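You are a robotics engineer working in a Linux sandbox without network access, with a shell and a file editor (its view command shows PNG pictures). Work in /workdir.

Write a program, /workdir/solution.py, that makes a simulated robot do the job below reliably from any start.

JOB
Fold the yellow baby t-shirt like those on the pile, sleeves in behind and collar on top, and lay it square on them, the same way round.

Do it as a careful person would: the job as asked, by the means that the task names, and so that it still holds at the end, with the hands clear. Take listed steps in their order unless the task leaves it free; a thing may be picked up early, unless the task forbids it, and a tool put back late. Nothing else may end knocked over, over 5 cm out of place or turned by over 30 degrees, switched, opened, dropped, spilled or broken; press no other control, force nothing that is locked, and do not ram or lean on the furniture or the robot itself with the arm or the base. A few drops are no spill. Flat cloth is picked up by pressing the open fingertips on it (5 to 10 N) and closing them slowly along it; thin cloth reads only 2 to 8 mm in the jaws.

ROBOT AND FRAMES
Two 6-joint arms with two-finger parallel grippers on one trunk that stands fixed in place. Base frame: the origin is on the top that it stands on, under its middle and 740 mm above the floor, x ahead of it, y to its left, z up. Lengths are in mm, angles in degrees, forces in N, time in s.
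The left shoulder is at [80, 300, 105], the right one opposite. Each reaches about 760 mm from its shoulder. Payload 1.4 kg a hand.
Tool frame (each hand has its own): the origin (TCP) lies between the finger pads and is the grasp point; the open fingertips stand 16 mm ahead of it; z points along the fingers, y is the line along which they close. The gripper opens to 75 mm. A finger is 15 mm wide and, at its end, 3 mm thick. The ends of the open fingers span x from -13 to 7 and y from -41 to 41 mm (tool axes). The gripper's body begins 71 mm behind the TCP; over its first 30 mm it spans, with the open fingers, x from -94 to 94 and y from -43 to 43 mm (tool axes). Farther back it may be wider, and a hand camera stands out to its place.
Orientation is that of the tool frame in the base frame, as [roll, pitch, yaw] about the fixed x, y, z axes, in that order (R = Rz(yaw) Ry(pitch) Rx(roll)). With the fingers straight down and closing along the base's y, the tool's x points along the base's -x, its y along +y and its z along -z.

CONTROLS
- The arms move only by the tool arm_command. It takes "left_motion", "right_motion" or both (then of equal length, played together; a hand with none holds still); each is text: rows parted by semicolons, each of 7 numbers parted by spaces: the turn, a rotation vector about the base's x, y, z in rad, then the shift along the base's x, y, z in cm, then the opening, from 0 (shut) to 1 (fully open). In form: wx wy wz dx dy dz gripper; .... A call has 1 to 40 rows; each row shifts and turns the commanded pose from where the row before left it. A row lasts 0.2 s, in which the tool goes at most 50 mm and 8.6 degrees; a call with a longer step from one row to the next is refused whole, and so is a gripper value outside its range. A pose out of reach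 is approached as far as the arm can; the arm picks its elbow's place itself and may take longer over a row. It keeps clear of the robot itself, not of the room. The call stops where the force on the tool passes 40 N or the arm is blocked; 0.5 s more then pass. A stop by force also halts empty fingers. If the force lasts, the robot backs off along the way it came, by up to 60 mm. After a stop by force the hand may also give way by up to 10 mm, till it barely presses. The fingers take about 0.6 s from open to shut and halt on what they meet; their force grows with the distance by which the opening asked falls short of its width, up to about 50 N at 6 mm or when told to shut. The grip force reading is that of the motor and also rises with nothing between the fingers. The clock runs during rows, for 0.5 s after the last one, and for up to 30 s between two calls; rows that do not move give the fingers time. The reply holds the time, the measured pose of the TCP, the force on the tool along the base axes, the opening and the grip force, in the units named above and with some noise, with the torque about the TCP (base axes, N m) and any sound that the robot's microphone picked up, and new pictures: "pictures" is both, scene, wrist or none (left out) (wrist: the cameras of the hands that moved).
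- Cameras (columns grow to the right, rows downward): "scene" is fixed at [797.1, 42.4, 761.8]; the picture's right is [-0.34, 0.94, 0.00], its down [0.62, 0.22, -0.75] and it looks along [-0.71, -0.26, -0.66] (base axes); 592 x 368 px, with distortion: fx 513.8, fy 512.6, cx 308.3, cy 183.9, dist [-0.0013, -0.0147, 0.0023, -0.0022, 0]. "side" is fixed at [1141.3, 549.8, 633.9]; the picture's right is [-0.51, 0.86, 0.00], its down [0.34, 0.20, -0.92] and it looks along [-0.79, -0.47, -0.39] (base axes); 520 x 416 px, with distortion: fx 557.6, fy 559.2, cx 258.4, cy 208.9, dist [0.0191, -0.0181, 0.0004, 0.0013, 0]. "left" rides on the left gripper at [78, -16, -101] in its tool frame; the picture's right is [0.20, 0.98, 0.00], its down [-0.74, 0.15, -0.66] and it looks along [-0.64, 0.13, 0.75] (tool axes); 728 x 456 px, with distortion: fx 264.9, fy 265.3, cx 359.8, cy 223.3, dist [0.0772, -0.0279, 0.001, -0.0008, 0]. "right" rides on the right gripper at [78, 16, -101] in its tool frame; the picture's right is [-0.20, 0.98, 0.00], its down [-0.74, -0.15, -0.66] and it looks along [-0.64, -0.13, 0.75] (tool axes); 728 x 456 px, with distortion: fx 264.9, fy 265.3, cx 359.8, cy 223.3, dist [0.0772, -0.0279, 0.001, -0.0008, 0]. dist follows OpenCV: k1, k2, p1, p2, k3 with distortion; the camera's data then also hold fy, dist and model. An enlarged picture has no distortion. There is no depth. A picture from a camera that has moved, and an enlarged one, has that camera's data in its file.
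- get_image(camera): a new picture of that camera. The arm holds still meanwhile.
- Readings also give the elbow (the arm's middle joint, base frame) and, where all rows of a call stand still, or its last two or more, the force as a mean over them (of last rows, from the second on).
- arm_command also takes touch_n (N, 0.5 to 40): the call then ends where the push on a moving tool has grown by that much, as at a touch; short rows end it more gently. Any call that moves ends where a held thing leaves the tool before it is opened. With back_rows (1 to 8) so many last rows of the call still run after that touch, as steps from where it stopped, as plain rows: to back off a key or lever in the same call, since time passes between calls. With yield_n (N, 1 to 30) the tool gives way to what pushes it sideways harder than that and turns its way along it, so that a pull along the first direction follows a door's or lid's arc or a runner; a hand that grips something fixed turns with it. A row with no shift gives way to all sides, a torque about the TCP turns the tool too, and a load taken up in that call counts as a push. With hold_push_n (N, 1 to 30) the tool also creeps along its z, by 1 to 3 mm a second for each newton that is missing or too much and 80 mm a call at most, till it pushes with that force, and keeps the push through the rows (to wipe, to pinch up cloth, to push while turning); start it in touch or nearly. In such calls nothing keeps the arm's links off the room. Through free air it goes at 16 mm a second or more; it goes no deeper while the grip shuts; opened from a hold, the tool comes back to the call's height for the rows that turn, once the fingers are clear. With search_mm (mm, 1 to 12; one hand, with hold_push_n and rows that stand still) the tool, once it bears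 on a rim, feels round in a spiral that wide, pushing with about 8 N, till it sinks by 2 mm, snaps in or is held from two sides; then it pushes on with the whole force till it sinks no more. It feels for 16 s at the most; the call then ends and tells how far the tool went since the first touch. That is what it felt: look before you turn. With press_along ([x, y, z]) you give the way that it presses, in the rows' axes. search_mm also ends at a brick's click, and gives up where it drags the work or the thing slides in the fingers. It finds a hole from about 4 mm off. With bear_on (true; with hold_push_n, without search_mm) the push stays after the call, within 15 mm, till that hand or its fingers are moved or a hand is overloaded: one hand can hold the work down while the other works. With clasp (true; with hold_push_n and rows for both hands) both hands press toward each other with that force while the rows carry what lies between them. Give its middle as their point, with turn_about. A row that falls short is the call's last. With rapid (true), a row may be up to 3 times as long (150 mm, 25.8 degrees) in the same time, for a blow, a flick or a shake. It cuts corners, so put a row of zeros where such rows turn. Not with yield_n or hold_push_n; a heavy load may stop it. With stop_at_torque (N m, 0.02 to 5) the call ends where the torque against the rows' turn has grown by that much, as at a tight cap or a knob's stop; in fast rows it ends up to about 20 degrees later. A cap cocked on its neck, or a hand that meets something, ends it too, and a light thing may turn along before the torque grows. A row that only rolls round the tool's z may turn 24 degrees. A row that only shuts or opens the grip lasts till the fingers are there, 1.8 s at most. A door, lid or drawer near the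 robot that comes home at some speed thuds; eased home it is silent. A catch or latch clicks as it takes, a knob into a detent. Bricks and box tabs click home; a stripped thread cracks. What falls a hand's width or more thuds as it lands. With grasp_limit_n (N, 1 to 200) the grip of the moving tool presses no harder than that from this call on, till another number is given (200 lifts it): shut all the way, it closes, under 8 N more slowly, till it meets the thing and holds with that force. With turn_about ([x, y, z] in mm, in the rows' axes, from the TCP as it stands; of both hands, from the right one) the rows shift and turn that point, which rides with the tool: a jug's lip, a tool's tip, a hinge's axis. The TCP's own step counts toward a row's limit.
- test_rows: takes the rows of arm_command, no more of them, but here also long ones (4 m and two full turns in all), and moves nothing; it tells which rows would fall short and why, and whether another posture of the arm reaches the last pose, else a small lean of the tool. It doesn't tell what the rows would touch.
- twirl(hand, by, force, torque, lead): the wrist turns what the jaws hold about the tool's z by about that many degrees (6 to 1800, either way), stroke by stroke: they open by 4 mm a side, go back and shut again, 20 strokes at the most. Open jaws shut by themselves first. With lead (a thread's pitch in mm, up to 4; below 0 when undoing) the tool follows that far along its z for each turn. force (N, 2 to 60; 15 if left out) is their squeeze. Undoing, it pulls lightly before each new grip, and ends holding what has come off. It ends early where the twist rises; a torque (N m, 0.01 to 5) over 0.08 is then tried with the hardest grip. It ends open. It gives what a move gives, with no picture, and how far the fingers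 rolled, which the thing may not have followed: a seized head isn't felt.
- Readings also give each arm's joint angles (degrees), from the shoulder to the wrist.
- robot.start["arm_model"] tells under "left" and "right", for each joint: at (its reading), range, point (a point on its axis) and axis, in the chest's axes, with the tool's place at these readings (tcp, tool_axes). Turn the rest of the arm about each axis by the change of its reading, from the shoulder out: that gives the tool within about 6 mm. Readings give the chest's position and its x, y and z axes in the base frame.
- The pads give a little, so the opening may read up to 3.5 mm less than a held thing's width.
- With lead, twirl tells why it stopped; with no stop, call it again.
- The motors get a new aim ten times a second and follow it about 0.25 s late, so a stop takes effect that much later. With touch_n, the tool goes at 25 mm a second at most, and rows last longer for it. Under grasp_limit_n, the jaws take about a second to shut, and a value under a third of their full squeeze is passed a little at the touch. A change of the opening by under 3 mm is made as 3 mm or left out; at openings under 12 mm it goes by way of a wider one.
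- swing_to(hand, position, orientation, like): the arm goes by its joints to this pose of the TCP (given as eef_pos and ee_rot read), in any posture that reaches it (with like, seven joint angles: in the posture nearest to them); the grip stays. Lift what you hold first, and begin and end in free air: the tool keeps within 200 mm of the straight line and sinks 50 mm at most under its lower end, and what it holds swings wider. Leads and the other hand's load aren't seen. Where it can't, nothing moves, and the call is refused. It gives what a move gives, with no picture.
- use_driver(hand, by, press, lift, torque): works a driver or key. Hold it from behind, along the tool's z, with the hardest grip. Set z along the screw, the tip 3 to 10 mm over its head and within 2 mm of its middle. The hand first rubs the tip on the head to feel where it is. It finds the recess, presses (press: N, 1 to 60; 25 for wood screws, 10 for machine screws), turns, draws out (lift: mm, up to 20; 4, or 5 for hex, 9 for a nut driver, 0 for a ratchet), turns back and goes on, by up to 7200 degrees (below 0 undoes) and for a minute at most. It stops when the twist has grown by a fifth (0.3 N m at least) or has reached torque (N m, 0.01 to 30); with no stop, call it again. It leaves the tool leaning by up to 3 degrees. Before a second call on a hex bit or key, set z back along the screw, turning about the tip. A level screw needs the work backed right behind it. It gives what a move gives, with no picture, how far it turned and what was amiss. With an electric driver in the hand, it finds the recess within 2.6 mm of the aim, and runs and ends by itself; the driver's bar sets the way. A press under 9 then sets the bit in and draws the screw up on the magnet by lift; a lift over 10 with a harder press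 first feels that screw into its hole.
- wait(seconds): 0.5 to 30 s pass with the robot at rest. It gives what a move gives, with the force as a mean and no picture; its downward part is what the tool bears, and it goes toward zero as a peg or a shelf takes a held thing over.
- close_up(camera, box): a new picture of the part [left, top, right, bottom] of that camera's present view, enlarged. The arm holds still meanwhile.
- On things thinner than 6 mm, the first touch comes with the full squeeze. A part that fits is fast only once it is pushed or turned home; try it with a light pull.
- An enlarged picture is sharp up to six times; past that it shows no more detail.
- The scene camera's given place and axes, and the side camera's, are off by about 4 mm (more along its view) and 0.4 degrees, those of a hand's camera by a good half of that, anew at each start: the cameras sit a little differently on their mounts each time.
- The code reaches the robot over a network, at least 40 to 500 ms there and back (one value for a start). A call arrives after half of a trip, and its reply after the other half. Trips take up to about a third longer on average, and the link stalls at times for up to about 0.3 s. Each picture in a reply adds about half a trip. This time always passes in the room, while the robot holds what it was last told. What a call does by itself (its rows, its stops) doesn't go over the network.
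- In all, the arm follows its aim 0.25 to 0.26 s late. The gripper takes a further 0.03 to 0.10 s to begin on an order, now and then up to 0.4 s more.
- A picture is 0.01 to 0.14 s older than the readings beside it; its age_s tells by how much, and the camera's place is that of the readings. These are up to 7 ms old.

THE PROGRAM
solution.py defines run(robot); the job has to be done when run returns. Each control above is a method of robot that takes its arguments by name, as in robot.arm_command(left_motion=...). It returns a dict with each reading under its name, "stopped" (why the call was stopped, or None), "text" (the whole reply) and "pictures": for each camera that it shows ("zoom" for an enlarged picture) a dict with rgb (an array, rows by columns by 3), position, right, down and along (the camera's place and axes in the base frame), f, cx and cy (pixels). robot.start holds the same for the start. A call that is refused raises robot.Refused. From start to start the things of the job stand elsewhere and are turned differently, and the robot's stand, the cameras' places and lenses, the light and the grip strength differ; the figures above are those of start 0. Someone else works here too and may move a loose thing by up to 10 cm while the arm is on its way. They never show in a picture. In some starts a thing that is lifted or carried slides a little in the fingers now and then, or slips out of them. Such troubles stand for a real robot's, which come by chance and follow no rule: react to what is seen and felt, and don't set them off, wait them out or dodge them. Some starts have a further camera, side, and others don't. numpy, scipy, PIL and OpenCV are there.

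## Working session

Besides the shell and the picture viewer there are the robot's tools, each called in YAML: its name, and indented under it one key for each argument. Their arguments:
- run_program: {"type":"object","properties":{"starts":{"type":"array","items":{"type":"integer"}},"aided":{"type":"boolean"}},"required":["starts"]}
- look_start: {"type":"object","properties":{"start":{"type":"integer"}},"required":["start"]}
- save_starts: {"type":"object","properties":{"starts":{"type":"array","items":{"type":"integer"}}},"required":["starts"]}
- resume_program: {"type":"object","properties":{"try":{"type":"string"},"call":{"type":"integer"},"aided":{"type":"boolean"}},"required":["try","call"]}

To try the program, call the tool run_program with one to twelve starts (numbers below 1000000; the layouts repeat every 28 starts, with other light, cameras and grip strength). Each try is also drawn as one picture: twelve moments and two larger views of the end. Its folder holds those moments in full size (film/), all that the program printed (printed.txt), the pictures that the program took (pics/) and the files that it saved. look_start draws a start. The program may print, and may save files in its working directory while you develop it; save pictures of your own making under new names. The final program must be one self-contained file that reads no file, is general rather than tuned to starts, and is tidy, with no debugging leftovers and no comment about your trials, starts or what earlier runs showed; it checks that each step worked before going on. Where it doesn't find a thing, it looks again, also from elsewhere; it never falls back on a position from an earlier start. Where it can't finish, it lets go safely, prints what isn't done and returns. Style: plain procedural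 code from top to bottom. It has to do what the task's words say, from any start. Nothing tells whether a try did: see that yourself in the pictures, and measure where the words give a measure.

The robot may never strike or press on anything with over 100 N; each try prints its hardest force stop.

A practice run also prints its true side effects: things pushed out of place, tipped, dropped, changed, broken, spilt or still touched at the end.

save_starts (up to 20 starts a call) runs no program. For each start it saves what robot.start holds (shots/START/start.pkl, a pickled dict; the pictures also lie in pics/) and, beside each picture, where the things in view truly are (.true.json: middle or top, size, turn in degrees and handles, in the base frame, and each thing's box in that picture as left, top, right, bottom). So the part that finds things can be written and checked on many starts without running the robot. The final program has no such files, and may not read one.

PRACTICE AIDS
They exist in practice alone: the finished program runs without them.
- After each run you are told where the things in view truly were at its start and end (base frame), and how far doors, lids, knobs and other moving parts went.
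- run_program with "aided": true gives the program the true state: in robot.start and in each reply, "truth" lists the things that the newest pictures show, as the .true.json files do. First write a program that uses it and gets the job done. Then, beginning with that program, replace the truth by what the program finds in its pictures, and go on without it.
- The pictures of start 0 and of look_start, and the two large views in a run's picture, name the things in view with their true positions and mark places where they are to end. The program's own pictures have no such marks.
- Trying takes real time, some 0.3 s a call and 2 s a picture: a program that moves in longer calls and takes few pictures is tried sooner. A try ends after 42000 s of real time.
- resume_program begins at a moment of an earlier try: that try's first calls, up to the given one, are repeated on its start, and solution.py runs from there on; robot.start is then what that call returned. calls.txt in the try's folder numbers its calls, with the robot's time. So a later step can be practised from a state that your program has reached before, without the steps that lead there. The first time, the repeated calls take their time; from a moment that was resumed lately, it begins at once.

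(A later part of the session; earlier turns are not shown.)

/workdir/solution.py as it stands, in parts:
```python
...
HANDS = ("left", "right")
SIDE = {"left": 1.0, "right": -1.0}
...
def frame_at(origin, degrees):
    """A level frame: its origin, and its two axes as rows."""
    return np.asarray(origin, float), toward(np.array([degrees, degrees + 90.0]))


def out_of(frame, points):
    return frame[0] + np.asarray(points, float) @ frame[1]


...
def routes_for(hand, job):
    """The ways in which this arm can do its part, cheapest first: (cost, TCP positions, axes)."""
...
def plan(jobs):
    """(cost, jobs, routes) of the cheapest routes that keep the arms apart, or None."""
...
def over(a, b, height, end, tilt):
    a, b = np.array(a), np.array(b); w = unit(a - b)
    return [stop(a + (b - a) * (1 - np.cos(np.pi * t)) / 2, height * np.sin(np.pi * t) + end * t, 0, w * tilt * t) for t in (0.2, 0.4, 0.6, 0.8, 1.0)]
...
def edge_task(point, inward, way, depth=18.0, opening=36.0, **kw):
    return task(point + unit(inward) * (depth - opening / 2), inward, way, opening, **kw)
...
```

```bash
cd /workdir; cat src/vis.py src/top.py
```

```text
# ---------------------------------------------------------------- cameras

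def camera_from(picture, hand=None, reply=None):
    """A picture with its camera's data; a hand's camera is put where the calibrated arm holds it."""
    left, _, right = np.linalg.svd(np.array([picture["right"], picture["down"], picture["along"]], float))
    f = float(picture["f"])
    camera = dict(rgb=picture["rgb"], position=np.array(picture["position"], float), axes=left @ right, hand=hand,
                  lens=np.array([[f, 0, picture["cx"]], [0, picture.get("fy", f), picture["cy"]], [0, 0, 1.0]]),
                  dist=np.array(picture.get("dist", np.zeros(5)), float))
    if hand:
        p, axes = reading(hand, reply)
        true_p, true_axes = shifted(hand, p, axes, 1)
        turn = true_axes @ axes.T
        camera.update(position=true_p + turn @ (camera["position"] - p), axes=camera["axes"] @ turn.T,
                      tool=(true_p, true_axes), opening=(reply or state["last"])[hand + "_width"])
    return camera


def look(name):
    return camera_from(state["robot"].get_image(camera=name)["pictures"][name], name if name in HANDS else None)


def project(camera, points):
    local = (np.asarray(points, float) - camera["position"]) @ camera["axes"].T
    depth = np.maximum(local[..., 2], 1e-3)
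    x, y = local[..., 0] / depth, local[..., 1] / depth
    k1, k2, p1, p2 = camera["dist"][:4]
    r2 = x * x + y * y
    scale = 1 + k1 * r2 + k2 * r2 * r2
    lens = camera["lens"]
    u = lens[0, 0] * (x * scale + 2 * p1 * x * y + p2 * (r2 + 2 * x * x)) + lens[0, 2]
    v = lens[1, 1] * (y * scale + p1 * (r2 + 2 * y * y) + 2 * p2 * x * y) + lens[1, 2]
    return np.where(((depth > 1) & (r2 < 3.0))[..., None], np.stack([u, v], -1), -1e4)


def rays(camera, pixels):
    flat = cv2.undistortPointsIter(np.asarray(pixels, float).reshape(-1, 1, 2), camera["lens"], camera["dist"],
                                   None, None, (cv2.TERM_CRITERIA_COUNT, 30, 0)).reshape(-1, 2)
    ways = np.c_[flat, np.ones(len(flat))] @ camera["axes"]
    return ways / np.linalg.norm(ways, axis=1, keepdims=True)


def own_hand_mask(camera):
    """The pixels in which a hand's camera sees its own gripper."""
    mask = np.zeros(camera["rgb"].shape[:2], np.uint8)
    if camera["hand"]:
        p, axes = camera["tool"]
        half = camera["opening"] / 2.0
        parts = [[(x, y, -62.0) for x in (-90.0, 4.0) for y in (-56.0 - half / 3, 56.0 + half / 3)]
                 + [(x, y, -90.0) for x in (-20.0, 2.0) for y in (-50.0, 50.0)]]
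        for side in (-1.0, 1.0):
            parts.append([(x, side * (half + y), z) for x, y, z in
                          ((9, -1, 18), (9, 4, 18), (-14, -1, 18), (-14, 4, 18), (10, -1, -55), (10, 32, -55),
                           (-60, -1, -70), (-60, 32, -70), (10, 9, -8))])
        for part in parts:
            pixels = project(camera, p + np.array(part) @ axes.T)
            cv2.fillConvexPoly(mask, cv2.convexHull(pixels[pixels[:, 0] > -5e3].astype(np.int32)), 1)
    return mask > 0


def line_planes(camera):
    """Normals of the planes through the camera and the picture's straight lines, and the lines' lengths."""
    found = cv2.createLineSegmentDetector().detect(cv2.cvtColor(camera["rgb"], cv2.COLOR_RGB2GRAY))[0]
    if found is None:
        return np.zeros((0, 3)), np.zeros(0)
    lines = found.reshape(-1, 2, 2)
    lengths = np.linalg.norm(lines[:, 0] - lines[:, 1], axis=1)
    hidden = ndimage.binary_dilation(own_hand_mask(camera), iterations=6)
    middle = np.clip(lines.mean(1).astype(int), 0, np.array(hidden.shape[::-1]) - 1)
    keep = (lengths > 18) & ~hidden[middle[:, 1], middle[:, 0]]
    if not keep.any():
        return np.zeros((0, 3)), np.zeros(0)
    normals = np.cross(rays(camera, lines[keep, 0]), rays(camera, lines[keep, 1]))
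    return normals / np.linalg.norm(normals, axis=1, keepdims=True), lengths[keep]


def joint_offsets(errors):
    """Offsets of all joints from those of base, pitch, wrist and roll; the pitch is shared so that the tips stay put."""
    q = joints_for("left", np.array([380.0, 300.0, 80.0]), tool_axes(0.0))[0]
    levers = np.array([(arm_points("left", q + step)[0][-1] - arm_points("left", q)[0][-1])[::2] for step in np.eye(6)[1:4]])
    share = np.cross(levers[:, 0], levers[:, 1])
    return np.array([errors[0], *(errors[1] * share / share.sum()), errors[2], errors[3]])


def fit_offsets(shots, fixed):
    """Finds the joints' offsets that make the room's lines run along three square directions in all pictures."""
    room_lines = [line_planes(camera) for camera in fixed]

    def agreement(normals, lengths, room, spread):
        return (lengths * np.exp(-0.5 * (np.abs(normals @ room).min(1) / spread) ** 2)).sum()

    yaws = np.arange(-45.0, 45.0, 0.1)
    yaw = yaws[np.argmax([sum(agreement(*lines, rot("z", a), 0.01) for lines in room_lines) for a in yaws])]
    room = rot("z", yaw)
    unit_offsets = np.array([joint_offsets(e) for e in np.eye(4)])
    for hand in HANDS:
        seen = []
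        for camera in shots[hand]:
            q = joints_for(hand, *camera["tool"])[0]
            turns = [turn_between(arm_points(hand, q)[1], arm_points(hand, q + d)[1]) for d in unit_offsets]
            seen.append((*line_planes(camera), np.array(turns)))

        def misfit(errors, spread):
            score = sum(agreement(normals, lengths, Rotation.from_rotvec(-errors @ turns).as_matrix() @ room, spread)
                        for normals, lengths, turns in seen)
            return -score + 20.0 * ((errors / [0.5, 4.0, 1.2, 3.0]) ** 2).sum()

        fits = []
        for errors in [np.array([0.0, a, 0.0, b]) for a in (-4.0, 0.0, 4.0) for b in (-2.5, 2.5)]:
            for spread in (0.03, 0.012, 0.006):
                result = minimize(misfit, errors, args=(spread,))
                errors = result.x
            fits.append((result.fun, errors))
        state["offsets"][hand] = min(fits, key=lambda fit: fit[0])[1] @ unit_offsets
    state["room_yaw"] = yaw


# ---------------------------------------------------------------- the table seen from above

CORNER = np.array([-60.0, -740.0])  # cell (0, 0) of the top view; a cell is 1 mm, rows run along x
CELLS = (700, 1200)
SURVEY = {"left": np.array([-31.0, 4.0, 22.0, 93.0, -25.0, -110.0]),
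          "right": np.array([-12.0, -17.0, 57.0, 94.0, 32.0, 94.0])}
CALIBRATION = ([0.0, 0.0, 45.0, 70.0, 0.0, 0.0], [25.0, -10.0, 85.0, 90.0, 0.0, 75.0],
               [-10.0, -10.0, 85.0, 90.0, 0.0, -20.0], [-25.0, -20.0, 80.0, 75.0, -20.0, -100.0])


def cell(xy):
    return tuple(np.clip(np.round(np.asarray(xy)[..., :2] - CORNER).astype(int), 0, np.array(CELLS) - 1).T)


def points_of(mask):
    return np.argwhere(mask) + CORNER


def disc(radius):
    return cv2.getStructuringElement(cv2.MORPH_ELLIPSE, (2 * radius + 1, 2 * radius + 1))


def grown(mask, radius):
    change = cv2.dilate if radius > 0 else cv2.erode
    return change(mask.astype(np.uint8), disc(abs(radius))) > 0


def largest(mask):
    labels, count = ndimage.label(mask)
    return labels == 1 + np.argmax(np.bincount(labels.ravel())[1:]) if count else mask


def robot_mask(camera):
    """The pixels in which the arms or the mast may hide the table."""
    mask = own_hand_mask(camera).astype(np.uint8)
    groups = [(np.linspace([0, 0, 20], [0, 0, 800], 40), np.r_[48, 45, 42, 35, np.full(36, 26.0)])]
    for hand in HANDS:
        centres, radii = arm_balls(hand, joints(hand))
        count = 14 if hand == camera["hand"] else None
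        groups.append((centres[:count], np.clip(radii[:count], 26.0, 44.0)))
    around = np.array([toward(a) for a in range(0, 360, 30)])
    for centres, radii in groups:
        for centre, radius in zip(centres, radii):
            way = unit(centre - camera["position"])
            across = unit(np.cross(way, [0.3, 0.5, 0.8]))
            rim = project(camera, centre + radius * around @ np.array([across, np.cross(way, across)]))
            if (rim[:, 0] > -5e3).all():
                cv2.fillConvexPoly(mask, rim.astype(np.int32), 1)
    return mask > 0


def top_view(camera, height=6.0):
    """The picture drawn onto a level plane, its colours as multiples of the table's grey, and what is seen of it."""
    if "hidden" not in camera:
        camera["hidden"] = robot_mask(camera)
    grid = np.stack([*np.meshgrid(CORNER[0] + np.arange(0, CELLS[0], 4) + 1.5, CORNER[1] + np.arange(0, CELLS[1], 4) + 1.5,
                                  indexing="ij"), np.full((CELLS[0] // 4, CELLS[1] // 4), height)], -1)
    pixels = cv2.resize(project(camera, grid).astype(np.float32), CELLS[::-1])
    rgb = cv2.remap(camera["rgb"], pixels, None, cv2.INTER_LINEAR).astype(np.float32) + 1.0
    clear = np.pad(~camera["hidden"][3:-3, 3:-3], 3).astype(np.uint8)
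    seen = cv2.remap(clear, pixels, None, cv2.INTER_NEAREST) > 0
    if "grey" not in camera:
        (x0, y0), (x1, y1) = cell([100, -600]), cell([400, 350])
        sample = rgb[x0:x1:4, y0:y1:4][seen[x0:x1:4, y0:y1:4]]
        if len(sample) < 50:
            return rgb, seen & False
        warmth = np.log(sample[:, 1] / sample[:, 2])
        camera["grey"] = np.median(sample[warmth < np.percentile(warmth, 15) + 0.08], axis=0)
    return rgb / camera["grey"], seen


def is_yellow(rgb):
    return (rgb[..., 1] > 1.52 * rgb[..., 2]) & (rgb[..., 0] > 1.05 * rgb[..., 1]) & (rgb[..., 0] > 0.12)


def shirt_mask(cameras, height=6.0):
    """Where all the cameras that see a place find it covered by the shirt."""
    some, every = np.zeros(CELLS, bool), np.ones(CELLS, bool)
    for camera in cameras:
        rgb, seen = top_view(camera, height)
        yellow = ndimage.binary_fill_holes(grown(grown(is_yellow(rgb) & seen, 3), -3))
        some |= yellow & seen
        every &= yellow | ~seen
    return largest(grown(grown(some & every, -2), 2))


def cameras_in(reply):
    return [camera_from(picture, name if name in HANDS else None, reply) for name, picture in reply["pictures"].items()]


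def views_from(goals):
    swing(goals, rest=1, pictures="wrist")
    return cameras_in(state["last"])


def survey():
    return views_from(SURVEY)


def calibrate():
    start = state["robot"].start
    fixed = [camera for camera in cameras_in(start) if not camera["hand"]]
    shots = [camera for camera in cameras_in(start) if camera["hand"]]
    for q in CALIBRATION:
        goals = {hand: np.array(q) * [SIDE[hand], 1, 1, 1, SIDE[hand], SIDE[hand]] for hand in HANDS}
        shots += views_from(goals)
    shots += survey()
    fit_offsets({hand: [camera for camera in shots if camera["hand"] == hand] for hand in HANDS}, fixed)
```

```bash
cd /workdir; cat src/act.py src/dbg.py src/e7.py src/off6.py; cat tools/mock.py
```

```text
# ---------------------------------------------------------------- pinching and carrying

HOVER = 55.0  # the fingertips wait this high over a spot


def task(spot, inward, way, opening=45.0, slack=30.0, floor=0.0, thick=10.0):
    """One hand's part in an action: pinch at spot, closing along inward, and then carry along way.

    The stops of way are (x, y, z) of the fingertips, the hand's turn since the pinch and its wished tilt (x, y).
    """
    away = np.array(way[-1], float)
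    away[:3] += [*(-0.6 * away[4:]), 55.0]
    return dict(spot=np.asarray(spot, float), inward=unit(inward), way=np.array([*way, away]), opening=opening,
                slack=slack, floor=floor, thick=thick)


def stop(xy, z, turn=0.0, tilt=(0.0, 0.0)):
    return [xy[0], xy[1], z, turn, *tilt]


def routes_for(hand, job):
    """The ways in which this arm can do its part, cheapest first: (cost, TCP positions, axes)."""
    closing, way = heading(job["inward"]), job["way"]
    leans, extras = np.arange(-20.0, 37.0, 8.0), np.arange(-25.0, 100.0, 5.0)
    ways = bearing(hand, way)
    routes = []
    for yaw in closing + np.arange(-180.0, 180.0, 15.0):
        off = abs(wrap(2 * (yaw + 90.0 - closing)) / 2)
        if off > job["slack"] or abs(wrap(yaw - bearing(hand, job["spot"]))) > 135.0:
            continue
        down = tool_axes(yaw, leans[:, None] * toward(yaw))
        starts = [tcp_for(at(job["spot"], job["floor"] + z), down) for z in (HOVER, 0.0)]
        room = np.minimum(*(room_for(hand, p, down) for p in starts))
        if room.max() < 1.5:
            continue
        wished = wrap(yaw - bearing(hand, job["spot"])) + bearing(hand, job["spot"]) + way[:, 3] - ways
        roll = np.clip(wished, -102.0, 102.0)
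        axes = tool_axes((ways + roll)[:, None], way[:, None, 4:] + extras[:, None] * toward(ways)[:, None])
        places = tcp_for(way[:, None, :3], axes)
        free = room_for(hand, places, axes)
        if free.max(1).min() < 2.0:
            continue
        for liked in (0.0, 15.0, 30.0):
            cramped = np.abs(extras - liked) + 6.0 * np.maximum(0.0, 7.0 - free) + 1e3 * (free < 2.0)
            chosen = np.arange(len(way)), cramped.argmin(1)
            carrying = 0.2 * liked + 0.1 * cramped[chosen].mean() + 0.3 * np.abs(wished - roll).max()
            for i in np.flatnonzero(room >= 1.5):
                cost = 0.5 * off + 0.3 * abs(leans[i]) + 2.0 * max(0.0, 7.0 - room[i]) + carrying
                routes.append((cost, np.array([starts[0][i], starts[1][i], *places[chosen]]),
                               np.array([down[i], down[i], *axes[chosen]])))
    return sorted(routes, key=lambda route: route[0])


def plan(jobs):
    """(cost, jobs, routes) of the cheapest routes that keep the arms apart, or None."""
    routes = {hand: routes_for(hand, job)[:80] for hand, job in jobs.items()}
    if not all(routes.values()):
        return None
    if len(jobs) == 1:
        (hand, found), = routes.items()
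        return found[0][0], jobs, {hand: found[0][1:]}
    balls = {hand: [arm_balls(hand, joints_for(hand, p, axes)[0]) for _, p, axes in routes[hand]] for hand in HANDS}
    costs = np.add.outer(*([route[0] for route in routes[hand]] for hand in HANDS))
    for pair in np.transpose(np.unravel_index(np.argsort(costs, axis=None), costs.shape))[:2500]:
        (left, radii), (right, _) = (balls[hand][i] for hand, i in zip(HANDS, pair))
        if all(gap((left[part, 8:], radii[8:]), (right[part], radii)).min() > APART and
               gap((left[part, :8], radii[:8]), (right[part, 8:], radii[8:])).min() > APART
               for part in (slice(1, 2), slice(-1, None), slice(None))):
            return costs[tuple(pair)], jobs, {hand: routes[hand][i][1:] for hand, i in zip(HANDS, pair)}
    return None


def best_plan(choices):
    plans = [found for found in map(plan, choices) if found]
    return min(plans, key=lambda found: found[0]) if plans else None


def local_shift(camera, mask, spot, height):
    """How far from its place in mask this camera sees the shirt's outline near spot, and the share that still differs."""
    rgb, seen = top_view(camera, height)
    (x, y), reach, search = np.clip(cell(spot), 76, np.array(CELLS) - 77), 55, 20
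    window = slice(x - reach, x + reach + 1), slice(y - reach, y + reach + 1)
    weight = (seen[window] & (disc(reach) > 0)).astype(np.float32)
    around = mask[x - reach - search:x + reach + search + 1, y - reach - search:y + reach + search + 1].astype(np.float32)
    yellow = is_yellow(rgb[window]).astype(np.float32)
    differ = cv2.matchTemplate(around, weight * (1 - 2 * yellow), cv2.TM_CCORR) + (weight * yellow).sum()
    shifts = search - np.stack(np.indices(differ.shape), -1)
    best = np.unravel_index(np.argmin(differ + 12.0 * length(shifts)), differ.shape)
    return shifts[best].astype(float), differ[best] / max(weight.sum(), 1.0)


def approach(jobs, routes):
    """Brings the open fingers over their spots; the other arm waits aside."""
    goals = dict(PARKED)
    for hand, (places, axes) in routes.items():
        lifts = places[0] + np.arange(0.0, 61.0, 10.0)[:, None] * UP
        q, margin = joints_for(hand, lifts, axes[0])
        goals[hand] = q[max(0, np.count_nonzero(margin > 1.5) - 1)]
    swing(goals, max(job["opening"] for job in jobs.values()))
    move({hand: [(places[0], axes[0], jobs[hand]["opening"])] for hand, (places, axes) in routes.items()},
         rest=1, pictures="wrist")
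    return {camera["hand"]: camera for camera in cameras_in(state["last"])}


def pinch(jobs, routes, shifts):
    """Presses the open fingertips on the cloth and closes them along it; tells whether each hand has got some."""
    move({hand: [(places[1] + shifts[hand] + (jobs[hand]["thick"] + 2.0) * UP, axes[1], jobs[hand]["opening"])]
          for hand, (places, axes) in routes.items()}, speed=30.0)
    rows = {}
    for hand, job in jobs.items():
        along = at(job["inward"], 0.0)
        rows[hand] = [(np.zeros(3), 0.5 * along * side, job["opening"]) for side in (-1, 1, -1, 1)]
        rows[hand] += [(np.zeros(3), 1.5 * along, share * job["opening"]) for share in (0.75, 0.5, 0.25, 0.0, 0.0)]
    if not send(rows, hold_push_n=state.get("push", 7.0)):
        move({hand: [(pose(hand)[0] + dz * UP, pose(hand)[1], 0.0) for dz in (0.5, 1.0, 1.5)] for hand in jobs})
    return all(width(hand) > 1.0 for hand in jobs)


def opening_steps(p, axes, opening=24.0):
    """Opens the fingers in place, without pressing the lower one down."""
    return [(p + (rise + opening / 2.0 * abs(axes[2, 1])) * UP, axes, opening) for rise in (0.0, 2.0)]


def let_go(hands):
    paths = {}
    for hand in hands:
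        p, axes = pose(hand)
        paths[hand] = opening_steps(p, axes, 40.0) + [(p + 45.0 * UP, axes, 40.0)]
    move(paths)


def act(planned, mask=None):
    """Does a planned action: looks closely, pinches, carries and lets go. Tells whether all of it went through."""
    _, jobs, routes = planned
    cameras = approach(jobs, routes)
    shifts = {hand: np.zeros(3) for hand in jobs}
    for hand, job in jobs.items():
        if mask is not None:
            shift, misfit = local_shift(cameras[hand], mask, job["spot"], job["floor"] + 0.6 * job["thick"])
            say("close look", hand, job["spot"], shift, round(float(misfit), 2))
            shifts[hand] = at(shift, 0.0)
    if not pinch(jobs, routes, shifts):
        let_go(jobs)
        return False
    paths = {}
    for hand, (places, axes) in routes.items():
        shift = shifts[hand] * jobs[hand].get("follow", 1.0)
        paths[hand] = [(p + shift, a, 0.0) for p, a in zip(places[2:-1], axes[2:-1])]
        paths[hand] += opening_steps(*paths[hand][-1][:2]) + [(places[-1] + shift, axes[-1], 24.0)]
    if state.get("peek"):
        n = len(places) - 3
        for part in (slice(0, (n + 1) // 2), slice((n + 1) // 2, n)):
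            move({hand: path[part] for hand, path in paths.items()})
            truth("side", "peek")
        paths = {hand: path[n:] for hand, path in paths.items()}
    if move(paths):
        return True
    let_go(jobs)
    return False

import time, pickle, json
np.set_printoptions(precision=1, suppress=True, linewidth=200)
T0 = time.time()
def say(*a):
    with open('log.txt', 'a') as f: print(*a, file=f)
def log(rows, options, r):
    s = ' | '.join('%s %s F%s w%.1f' % (h[0], np.round(pose(h)[0] + pose(h)[1] @ FINGERTIPS).astype(int), np.round(r[h + '_wrist_force']).astype(int), width(h)) for h in rows)
    keys = tuple(k + ':' for k in r if 'reach' not in k and 'sound' not in k) + ('left joints allow', 'right joints allow')
    extra = [l for l in r['text'].split('\n') if not l.startswith(keys)]
    say('  t%.1f real%.0f n%d %s %s %s %s' % (r['time_s'], time.time() - T0, len(next(iter(rows.values()))), s, {k: v for k, v in options.items() if k != 'pictures'} or '', r['stopped'] or '', ' '.join(extra)[:300]))
    with open('replies.txt', 'a') as f: print(r['text'], '\n', file=f)
    note(r)
def note(r):
    for t in r.get('truth', []) or []:
        if t['name'] == 'baby t-shirt': state['truth'] = t
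        if t['name'].startswith('folded') and t['centre'][2] > 20: state['true pile'] = t
def truth(cam='scene', tag=''):
    for c in (cam, 'side', 'scene'):
        r = state['robot'].get_image(camera=c)
        state['truth'] = None; note(r)
        if state['truth']: break
    t = state['truth']
    say('TRUTH', tag, {k: (np.round(v).astype(int).tolist() if isinstance(v, list) else v) for k, v in t.items() if k in ('own_corners', 'neck', 'lies_open', 'top_z', 'centre')})
    return t
def shown(rgb, mask=None, marks=()):
    im = np.clip(rgb * 125, 0, 255).astype(np.uint8).copy()
    if mask is not None: im[mask & ~grown(mask, -1)] = (255, 0, 255)
    for k, m in enumerate(marks):
        c = cell(m); cv2.circle(im, (int(c[1]), int(c[0])), 4, [(255, 0, 0), (0, 0, 255), (0, 255, 0), (0, 255, 255), (255, 255, 255), (0, 0, 0)][k % 6], -1)
    (x0, y0), (x1, y1) = cell([50, -420]), cell([570, 340])
    return im[x0:x1, y0:y1][::-1, ::-1]
def keep(tag, cameras, mask=None, marks=()):
    n = state['kept'] = state.get('kept', 0) + 1
    views = [top_view(c) for c in cameras]
    rgb = views[0][0].copy()
    for v, s in views[1:]: rgb[~views[0][1] & s] = v[~views[0][1] & s]
    cv2.imwrite('top%02d_%s.png' % (n, tag), shown(rgb, mask, marks)[:, :, ::-1])
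    pickle.dump(dict(cameras=cameras, truth=state.get('truth'), marks=marks), open('top%02d_%s.pkl' % (n, tag), 'wb'))
    t = state.get('truth')
    say('KEPT', n, tag, 'area', None if mask is None else int(mask.sum()), t and {k: (np.round(v).astype(int).tolist() if isinstance(v, list) else v) for k, v in t.items() if k in ('own_corners', 'neck', 'lies_open', 'top_z')})

def body_frame(mask, guess=0.0):
    pts = points_of(mask)[::7]; best = None
    for a in guess + np.arange(-25, 25.1, 0.5):
        f = frame_at((0, 0), a); q = into(f, pts); u0 = np.percentile(q[:, 0], 1)
        band = q[(q[:, 0] > u0 + 35) & (q[:, 0] < u0 + 140), 1]; lo, hi = np.percentile(band, [1, 99])
        if best is None or hi - lo < best[0]: best = hi - lo, frame_at(out_of(f, (u0 - 2, (lo + hi) / 2)), a)
    return best[1]
def edge(mask, frame, u, side):
    q = into(frame, points_of(mask)); return side * (side * q[np.abs(q[:, 0] - u) < 5, 1]).max()
def ends(mask, frame, v):
    q = into(frame, points_of(mask)); u = q[np.abs(q[:, 1] - v) < 5, 0]; return u.min(), u.max()
def over(a, b, height, end, tilt):
    a, b = np.array(a), np.array(b); w = unit(a - b)
    return [stop(a + (b - a) * (1 - np.cos(np.pi * t)) / 2, height * np.sin(np.pi * t) + end * t, 0, w * tilt * t) for t in (0.2, 0.4, 0.6, 0.8, 1.0)]
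def do(tag, choices, cams, mask):
    p = best_plan(choices)
    keep(tag, cams, mask, [j['spot'] for j in (p[1] if p else choices[0]).values()] + [j['way'][-1, :2] for j in (p[1] if p else choices[0]).values()])
    if p is None: raise Failed('no plan ' + tag)
    say(tag, 'cost', p[0]); say(tag, 'ok', act(p, mask))
def edge_task(point, inward, way, depth=18.0, opening=36.0, **kw):
    return task(point + unit(inward) * (depth - opening / 2), inward, way, opening, **kw)
def hem_spread(x0, yc):
    cams = survey(); mask = shirt_mask(cams); f = body_frame(mask, 180.0); jobs = {}
    for h in HANDS:
        v = edge(mask, f, 25, -SIDE[h]) + SIDE[h] * 14; p = out_of(f, (ends(mask, f, v)[0], v)); y = yc + SIDE[h] * 114
        way = [stop(p, 80), stop((p[0], (p[1] + y) / 2), 170), stop(((p[0] + x0 + 330) / 2, y), 260), stop((x0 + 330, y), 340), stop((x0 + 330, y), 345), stop((x0 + 310, y), 290),
               stop((x0 + 250, y), 220), stop((x0 + 180, y), 150), stop((x0 + 110, y), 80, 0, (10, 0)), stop((x0 + 50, y), 30, 0, (15, 0)), stop((x0 + 12, y), 8, 0, (20, 0))]
        jobs[h] = dict(edge_task(p, f[1][0], way, 14.0, 30.0), follow=0.0)
    do('hem', [jobs], cams, mask)
def side_fold(side, f, half=76.0, only=None):
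    cams = survey(); mask = shirt_mask(cams); f = f or body_frame(mask); q = into(f, points_of(mask))
    tip = q[q[:, 1] * side > (q[:, 1] * side).max() - 25].mean(0)
    parts = []
    for u in (22.0, tip[0]):
        v = edge(mask, f, u, side); depth = 18.0
        land = side * (2 * half - (abs(v) - depth) + 2); d = abs(v) - depth - half
        way = over(out_of(f, (u, v - side * (depth - 3))), out_of(f, (u, land)), 14 + 0.55 * d, 18.0, 25.0)
        parts.append(edge_task(out_of(f, (u, v)), -side * f[1][1], way, depth))
    do('side', [dict(zip(HANDS, parts)), dict(zip(HANDS, parts[::-1]))] if only is None else [{h: parts[only]} for h in HANDS], cams, mask)
    return f
def half_fold(f):
    cams = survey(); mask = shirt_mask(cams); jobs = {}
    top = into(f, points_of(mask))[:, 0].max()
    for h in HANDS:
        v = edge(mask, f, 20, SIDE[h]) - SIDE[h] * 22; u = ends(mask, f, v)[0]; depth = 22.0
        land = 2 * (top - 172) - (u + depth) - 12
        way = over(out_of(f, (u + depth, v)), out_of(f, (land, v)), 0.36 * (land - u - depth), 30.0, 25.0)
        jobs[h] = edge_task(out_of(f, (u, v)), f[1][0], way, depth, 44.0, thick=22.0)
    do('half', [jobs], cams, mask)
def transfer(f):
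    cams = survey(); mask = shirt_mask(cams, 20.0); q = into(f, points_of(mask)); v = (q[:, 1].min() + q[:, 1].max()) / 2; u = ends(mask, f, v)[0]
    t = state['true pile']; P = frame_at(t['centre'][:2], t['yaw'] - 90); turn = wrap(t['yaw'] - 90 - heading(f[1][0])); p = out_of(f, (u, v))
    S = lambda a, z: stop(out_of(P, (a, 0)), z, turn)
    way = [stop(out_of(f, (u + 30, v)), 60), stop(out_of(f, (u + 80, v)), 150), stop(out_of(f, (u + 120, v)), 230), stop((out_of(f, (u + 120, v)) + out_of(P, (-100, 0))) / 2, 235, turn / 2),
           S(-100, 230), S(-95, 195), S(-55, 165), S(0, 125), S(45, 85), S(72, 55)]
    job = dict(edge_task(p, f[1][0], way, 35.0, 60.0, thick=30.0), follow=0.0)
    do('transfer', [{h: job} for h in HANDS], cams, mask)
def run(robot):
    begin(robot); note(robot.start)
    state['offsets'] = {'left': np.array(OFF[0]), 'right': np.array(OFF[1])}
    try:
        hem_spread(150.0, -100.0)
        state['peek'] = True
        f = side_fold(1, None); side_fold(-1, f, only=1); side_fold(-1, f, only=0); half_fold(f); transfer(f)
    except Failed as e: print(e)
    cams = survey(); keep('end', cams, shirt_mask(cams)); truth('side')
    print('real', int(time.time() - T0))
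OFF = [[-0.3, -1.1, 1.3, -1.4, 2.2, 0.2], [0.9, -1.4, 1.6, -1.7, -0.8, -5.]]
"""Kinematic stand-in for the robot, to catch code errors and bad poses."""
import sys, pickle, os, runpy, numpy as np, cv2
sys.path.insert(0,'/workdir/tools'); sys.path.insert(0,'/workdir/src')
import kin, cam as C
from scipy.spatial.transform import Rotation as Rot
R=[(0,122),(195,122),(195,162),(250,190),(295,103),(325,43),(315,0)]
SHIRT=np.array(R+[(u,-v) for u,v in R[::-1]],float)
def clipv(P,lo,hi): return np.c_[P[:,0],np.clip(P[:,1],lo,hi)]
X0,YC=[float(v) for v in os.environ.get('PLACE','150,-100').split(',')]
F=np.array([X0,YC]); SCENES=[np.c_[390-np.minimum(SHIRT[:,0],230),SHIRT[:,1]-130],SHIRT+F,clipv(SHIRT,-200,77)+F,clipv(SHIRT,-122,77)+F,clipv(SHIRT,-77,77)+F,np.c_[np.maximum(SHIRT[:,0],150),clipv(SHIRT,-77,77)[:,1]]+F]
class Mock:
    class Refused(Exception): pass
    def __init__(s,n,poly=None):
        s.start=pickle.load(open(f'/workdir/shots/{n}/start.pkl','rb')); s.t=0; s.held=0; s.rng=np.random.default_rng(n)
        s.p={h:np.array(s.start[h+'_eef_pos']) for h in kin.HANDS}; s.R={h:Rot.from_euler('xyz',s.start[h+'_ee_rot'],degrees=True).as_matrix() for h in kin.HANDS}
        s.p0=dict(s.p); s.R0=dict(s.R); s.w={h:75. for h in kin.HANDS}; s.place(); s.calls=0; s.scene=0; s.holding=False
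        import json,glob
        s.pile=[t for f in glob.glob(f'/workdir/shots/{n}/pics/*.true.json') for t in json.load(open(f))['things'] if t['name'].startswith('folded') and t['centre'][2]>20]
    def place(s):
        a=s.rng.normal(0,12); s.M=kin.rot('z',a)[:2,:2]; s.o=np.array([150,-130])+s.rng.normal(0,10,2)
    def truth(s):
        w=lambda p:(list(s.M@np.array(p,float)+s.o)+[2.])
        return [dict(name='baby t-shirt',own_corners=[w(p) for p in ((0,-110),(0,110),(258,-178),(258,178))],neck=w((320,0)),centre=w((160,0)),lies_open=0.7,top_z=10)]+s.pile[:1]
    def pic(s,name):
        c=dict(s.start['pictures'][name])
        if name in s.p:
            T=s.R[name]@s.R0[name].T; c['position']=s.p[name]+T@(c['position']-s.p0[name])
            for k in('right','down','along'): c[k]=T@c[k]
        H,W=c['rgb'].shape[:2]; im=np.full((H,W,3),(130,126,118),np.uint8)
        def fill(P,z,col):
            P=np.concatenate([np.linspace(a,b,12) for a,b in zip(P,np.roll(P,-1,0))]); uv=C.project(c,np.c_[P,np.full(len(P),z)]); uv=uv[uv[:,0]>-5e3]
            if len(uv)>2: cv2.fillPoly(im,[uv.astype(np.int32)],col)
        for t in s.pile[:1]: fill(np.array([(-81,-89),(81,-89),(81,89),(-81,89)])@kin.rot('z',t['yaw'])[:2,:2].T+t['centre'][:2],40,(145,158,128))
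        fill(SCENES[min(s.scene,len(SCENES)-1)],5,(190,150,70)); c['rgb']=im; return c
    def reply(s,pics=()):
        r=dict(stopped=None,text='',time_s=s.t,pictures={n:s.pic(n) for n in pics},truth=s.truth())
        for h in s.p: r.update({h+'_eef_pos':list(s.p[h]),h+'_ee_rot':list(Rot.from_matrix(s.R[h]).as_euler('xyz',degrees=True)),h+'_width':s.w[h],h+'_wrist_force':[0,0,0],h+'_grip_force':0})
        return r
    def arm_command(s,left_motion=None,right_motion=None,pictures='none',rapid=False,**kw):
        M={h:np.array([[float(v) for v in r.split()] for r in m.split(';')]) for h,m in(('left',left_motion),('right',right_motion)) if m}
        n={len(m) for m in M.values()}; assert len(n)==1 and max(n)<=40; n=max(n); k=3 if rapid else 1; s.calls+=1; st=None; warn={}
        for i in range(n):
            for h,m in M.items():
                r=m[i]; assert np.linalg.norm(r[3:6])<=5*k+1e-3 and np.linalg.norm(r[:3])<=0.1501*k and 0<=r[6]<=1,(h,r)
                s.p[h]=s.p[h]+r[3:6]*10; s.R[h]=Rot.from_rotvec(r[:3]).as_matrix()@s.R[h]; s.w[h]=r[6]*75
                q,mg=G['joints_for'](h,*G['shifted'](h,s.p[h],s.R[h],1))
                if mg<-1.5: warn[h,'joint']=(i,q.round(),round(mg),s.p[h].round())
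                rm=G['room_for'](h,*G['shifted'](h,s.p[h],s.R[h],1))
                if rm<min(mg,0)-1: warn[h,'self']=(i,round(rm*2+10),s.p[h].round())
                b=G['arm_balls'](h,q)
                if (b[0][17:,2]-b[1][17:]).min()<0: warn[h,'table']=(i,s.p[h].round())
            g=G['gap'](*[G['arm_balls'](h,G['joints_for'](h,s.p[h],s.R[h])[0]) for h in s.p])
            if g<5: warn['arms']=(i,round(g),s.p['left'].round(),s.p['right'].round())
        if 'hold_push_n' in kw:
            s.scene+=1; s.holding=True
            for h in M: s.w[h]=4.0
        if s.holding: s.held+=n*0.2+0.7
        if min(s.w[h] for h in M)>10: s.holding=False
        for k,v in warn.items(): print('WARN call',s.calls,k,v)
        s.t+=n*0.2+0.7
        r=s.reply({'none':[],'wrist':list(M),'scene':['scene'],'both':['scene']+list(M)}[pictures]); r['stopped']=st; return r
    def get_image(s,camera): return dict(pictures={camera:s.pic(camera)},text='',stopped=None,truth=s.truth())
    def close_up(s,camera,box):
        c=s.pic(camera); l,t,r,b=box; k=c['rgb'].shape[1]/(r-l); c['rgb']=cv2.resize(c['rgb'][int(t):int(b),int(l):int(r)],None,fx=k,fy=k)
        c['f']*=k; c['cx']=(c['cx']-l)*k; c['cy']=(c['cy']-t)*k; c.pop('fy'); c.pop('dist'); return dict(pictures={'zoom':c},text='',stopped=None)
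    def wait(s,seconds): s.t+=seconds; return s.reply()
if __name__=='__main__':
    os.makedirs('/tmp/mock',exist_ok=True); os.chdir('/tmp/mock'); os.system('rm -f /tmp/mock/*')
    G={}; exec(open('/workdir/solution.py').read(),G); G['OFF']=np.zeros((2,6)); G['fit_offsets']=lambda a,b:G['state'].update(room_yaw=0.0)
    for n in sys.argv[1:]:
        m=Mock(int(n)); G['run'](m); print('mock',n,'t',round(m.t),'held',round(m.held),'calls',m.calls)
```

```bash
cd /workdir; cat > /tmp/t1.py <<'EOF'
import numpy as np
G={}; exec(open('/workdir/solution.py').read(),G); globals().update(G)
G['state']['offsets']={h:np.zeros(6) for h in HANDS}
for x0,yc in ((150,-100),(150,-50),(150,0),(190,-100),(190,-50),(190,0),(230,-100),(230,0)):
  for sp in (55,65):
    f=frame_at((x0,yc),0); jobs={}
    for h in HANDS:
        v=SIDE[h]*sp; u=0; depth=22; top=322
        land=2*(top-172)-(u+depth)-12
        way=over(out_of(f,(u+depth,v)),out_of(f,(land,v)),0.36*(land-u-depth),30.0,25.0)
        jobs[h]=edge_task(out_of(f,(u,v)),f[1][0],way,depth,44.0,thick=22.0)
    r={h:routes_for(h,jobs[h]) for h in HANDS}
    p=plan(jobs)
    print(x0,yc,sp,{h:len(r[h]) for h in HANDS},p and round(p[0],1))
EOF
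time python3 /tmp/t1.py
```

```text
150 -100 55 {'left': 93, 'right': 78} None
150 -100 65 {'left': 96, 'right': 72} None
150 -50 55 {'left': 108, 'right': 93} None
150 -50 65 {'left': 108, 'right': 90} None
150 0 55 {'left': 114, 'right': 114} None
150 0 65 {'left': 117, 'right': 117} None
190 -100 55 {'left': 93, 'right': 114} None
190 -100 65 {'left': 96, 'right': 114} None
190 -50 55 {'left': 111, 'right': 123} None
190 -50 65 {'left': 114, 'right': 123} None
190 0 55 {'left': 123, 'right': 123} None
190 0 65 {'left': 126, 'right': 126} None
230 -100 55 {'left': 96, 'right': 147} None
230 -100 65 {'left': 99, 'right': 147} None
230 0 55 {'left': 126, 'right': 126} None
230 0 65 {'left': 129, 'right': 129} None
real	0m3.569s
user	0m3.512s
sys	0m0.247s
```

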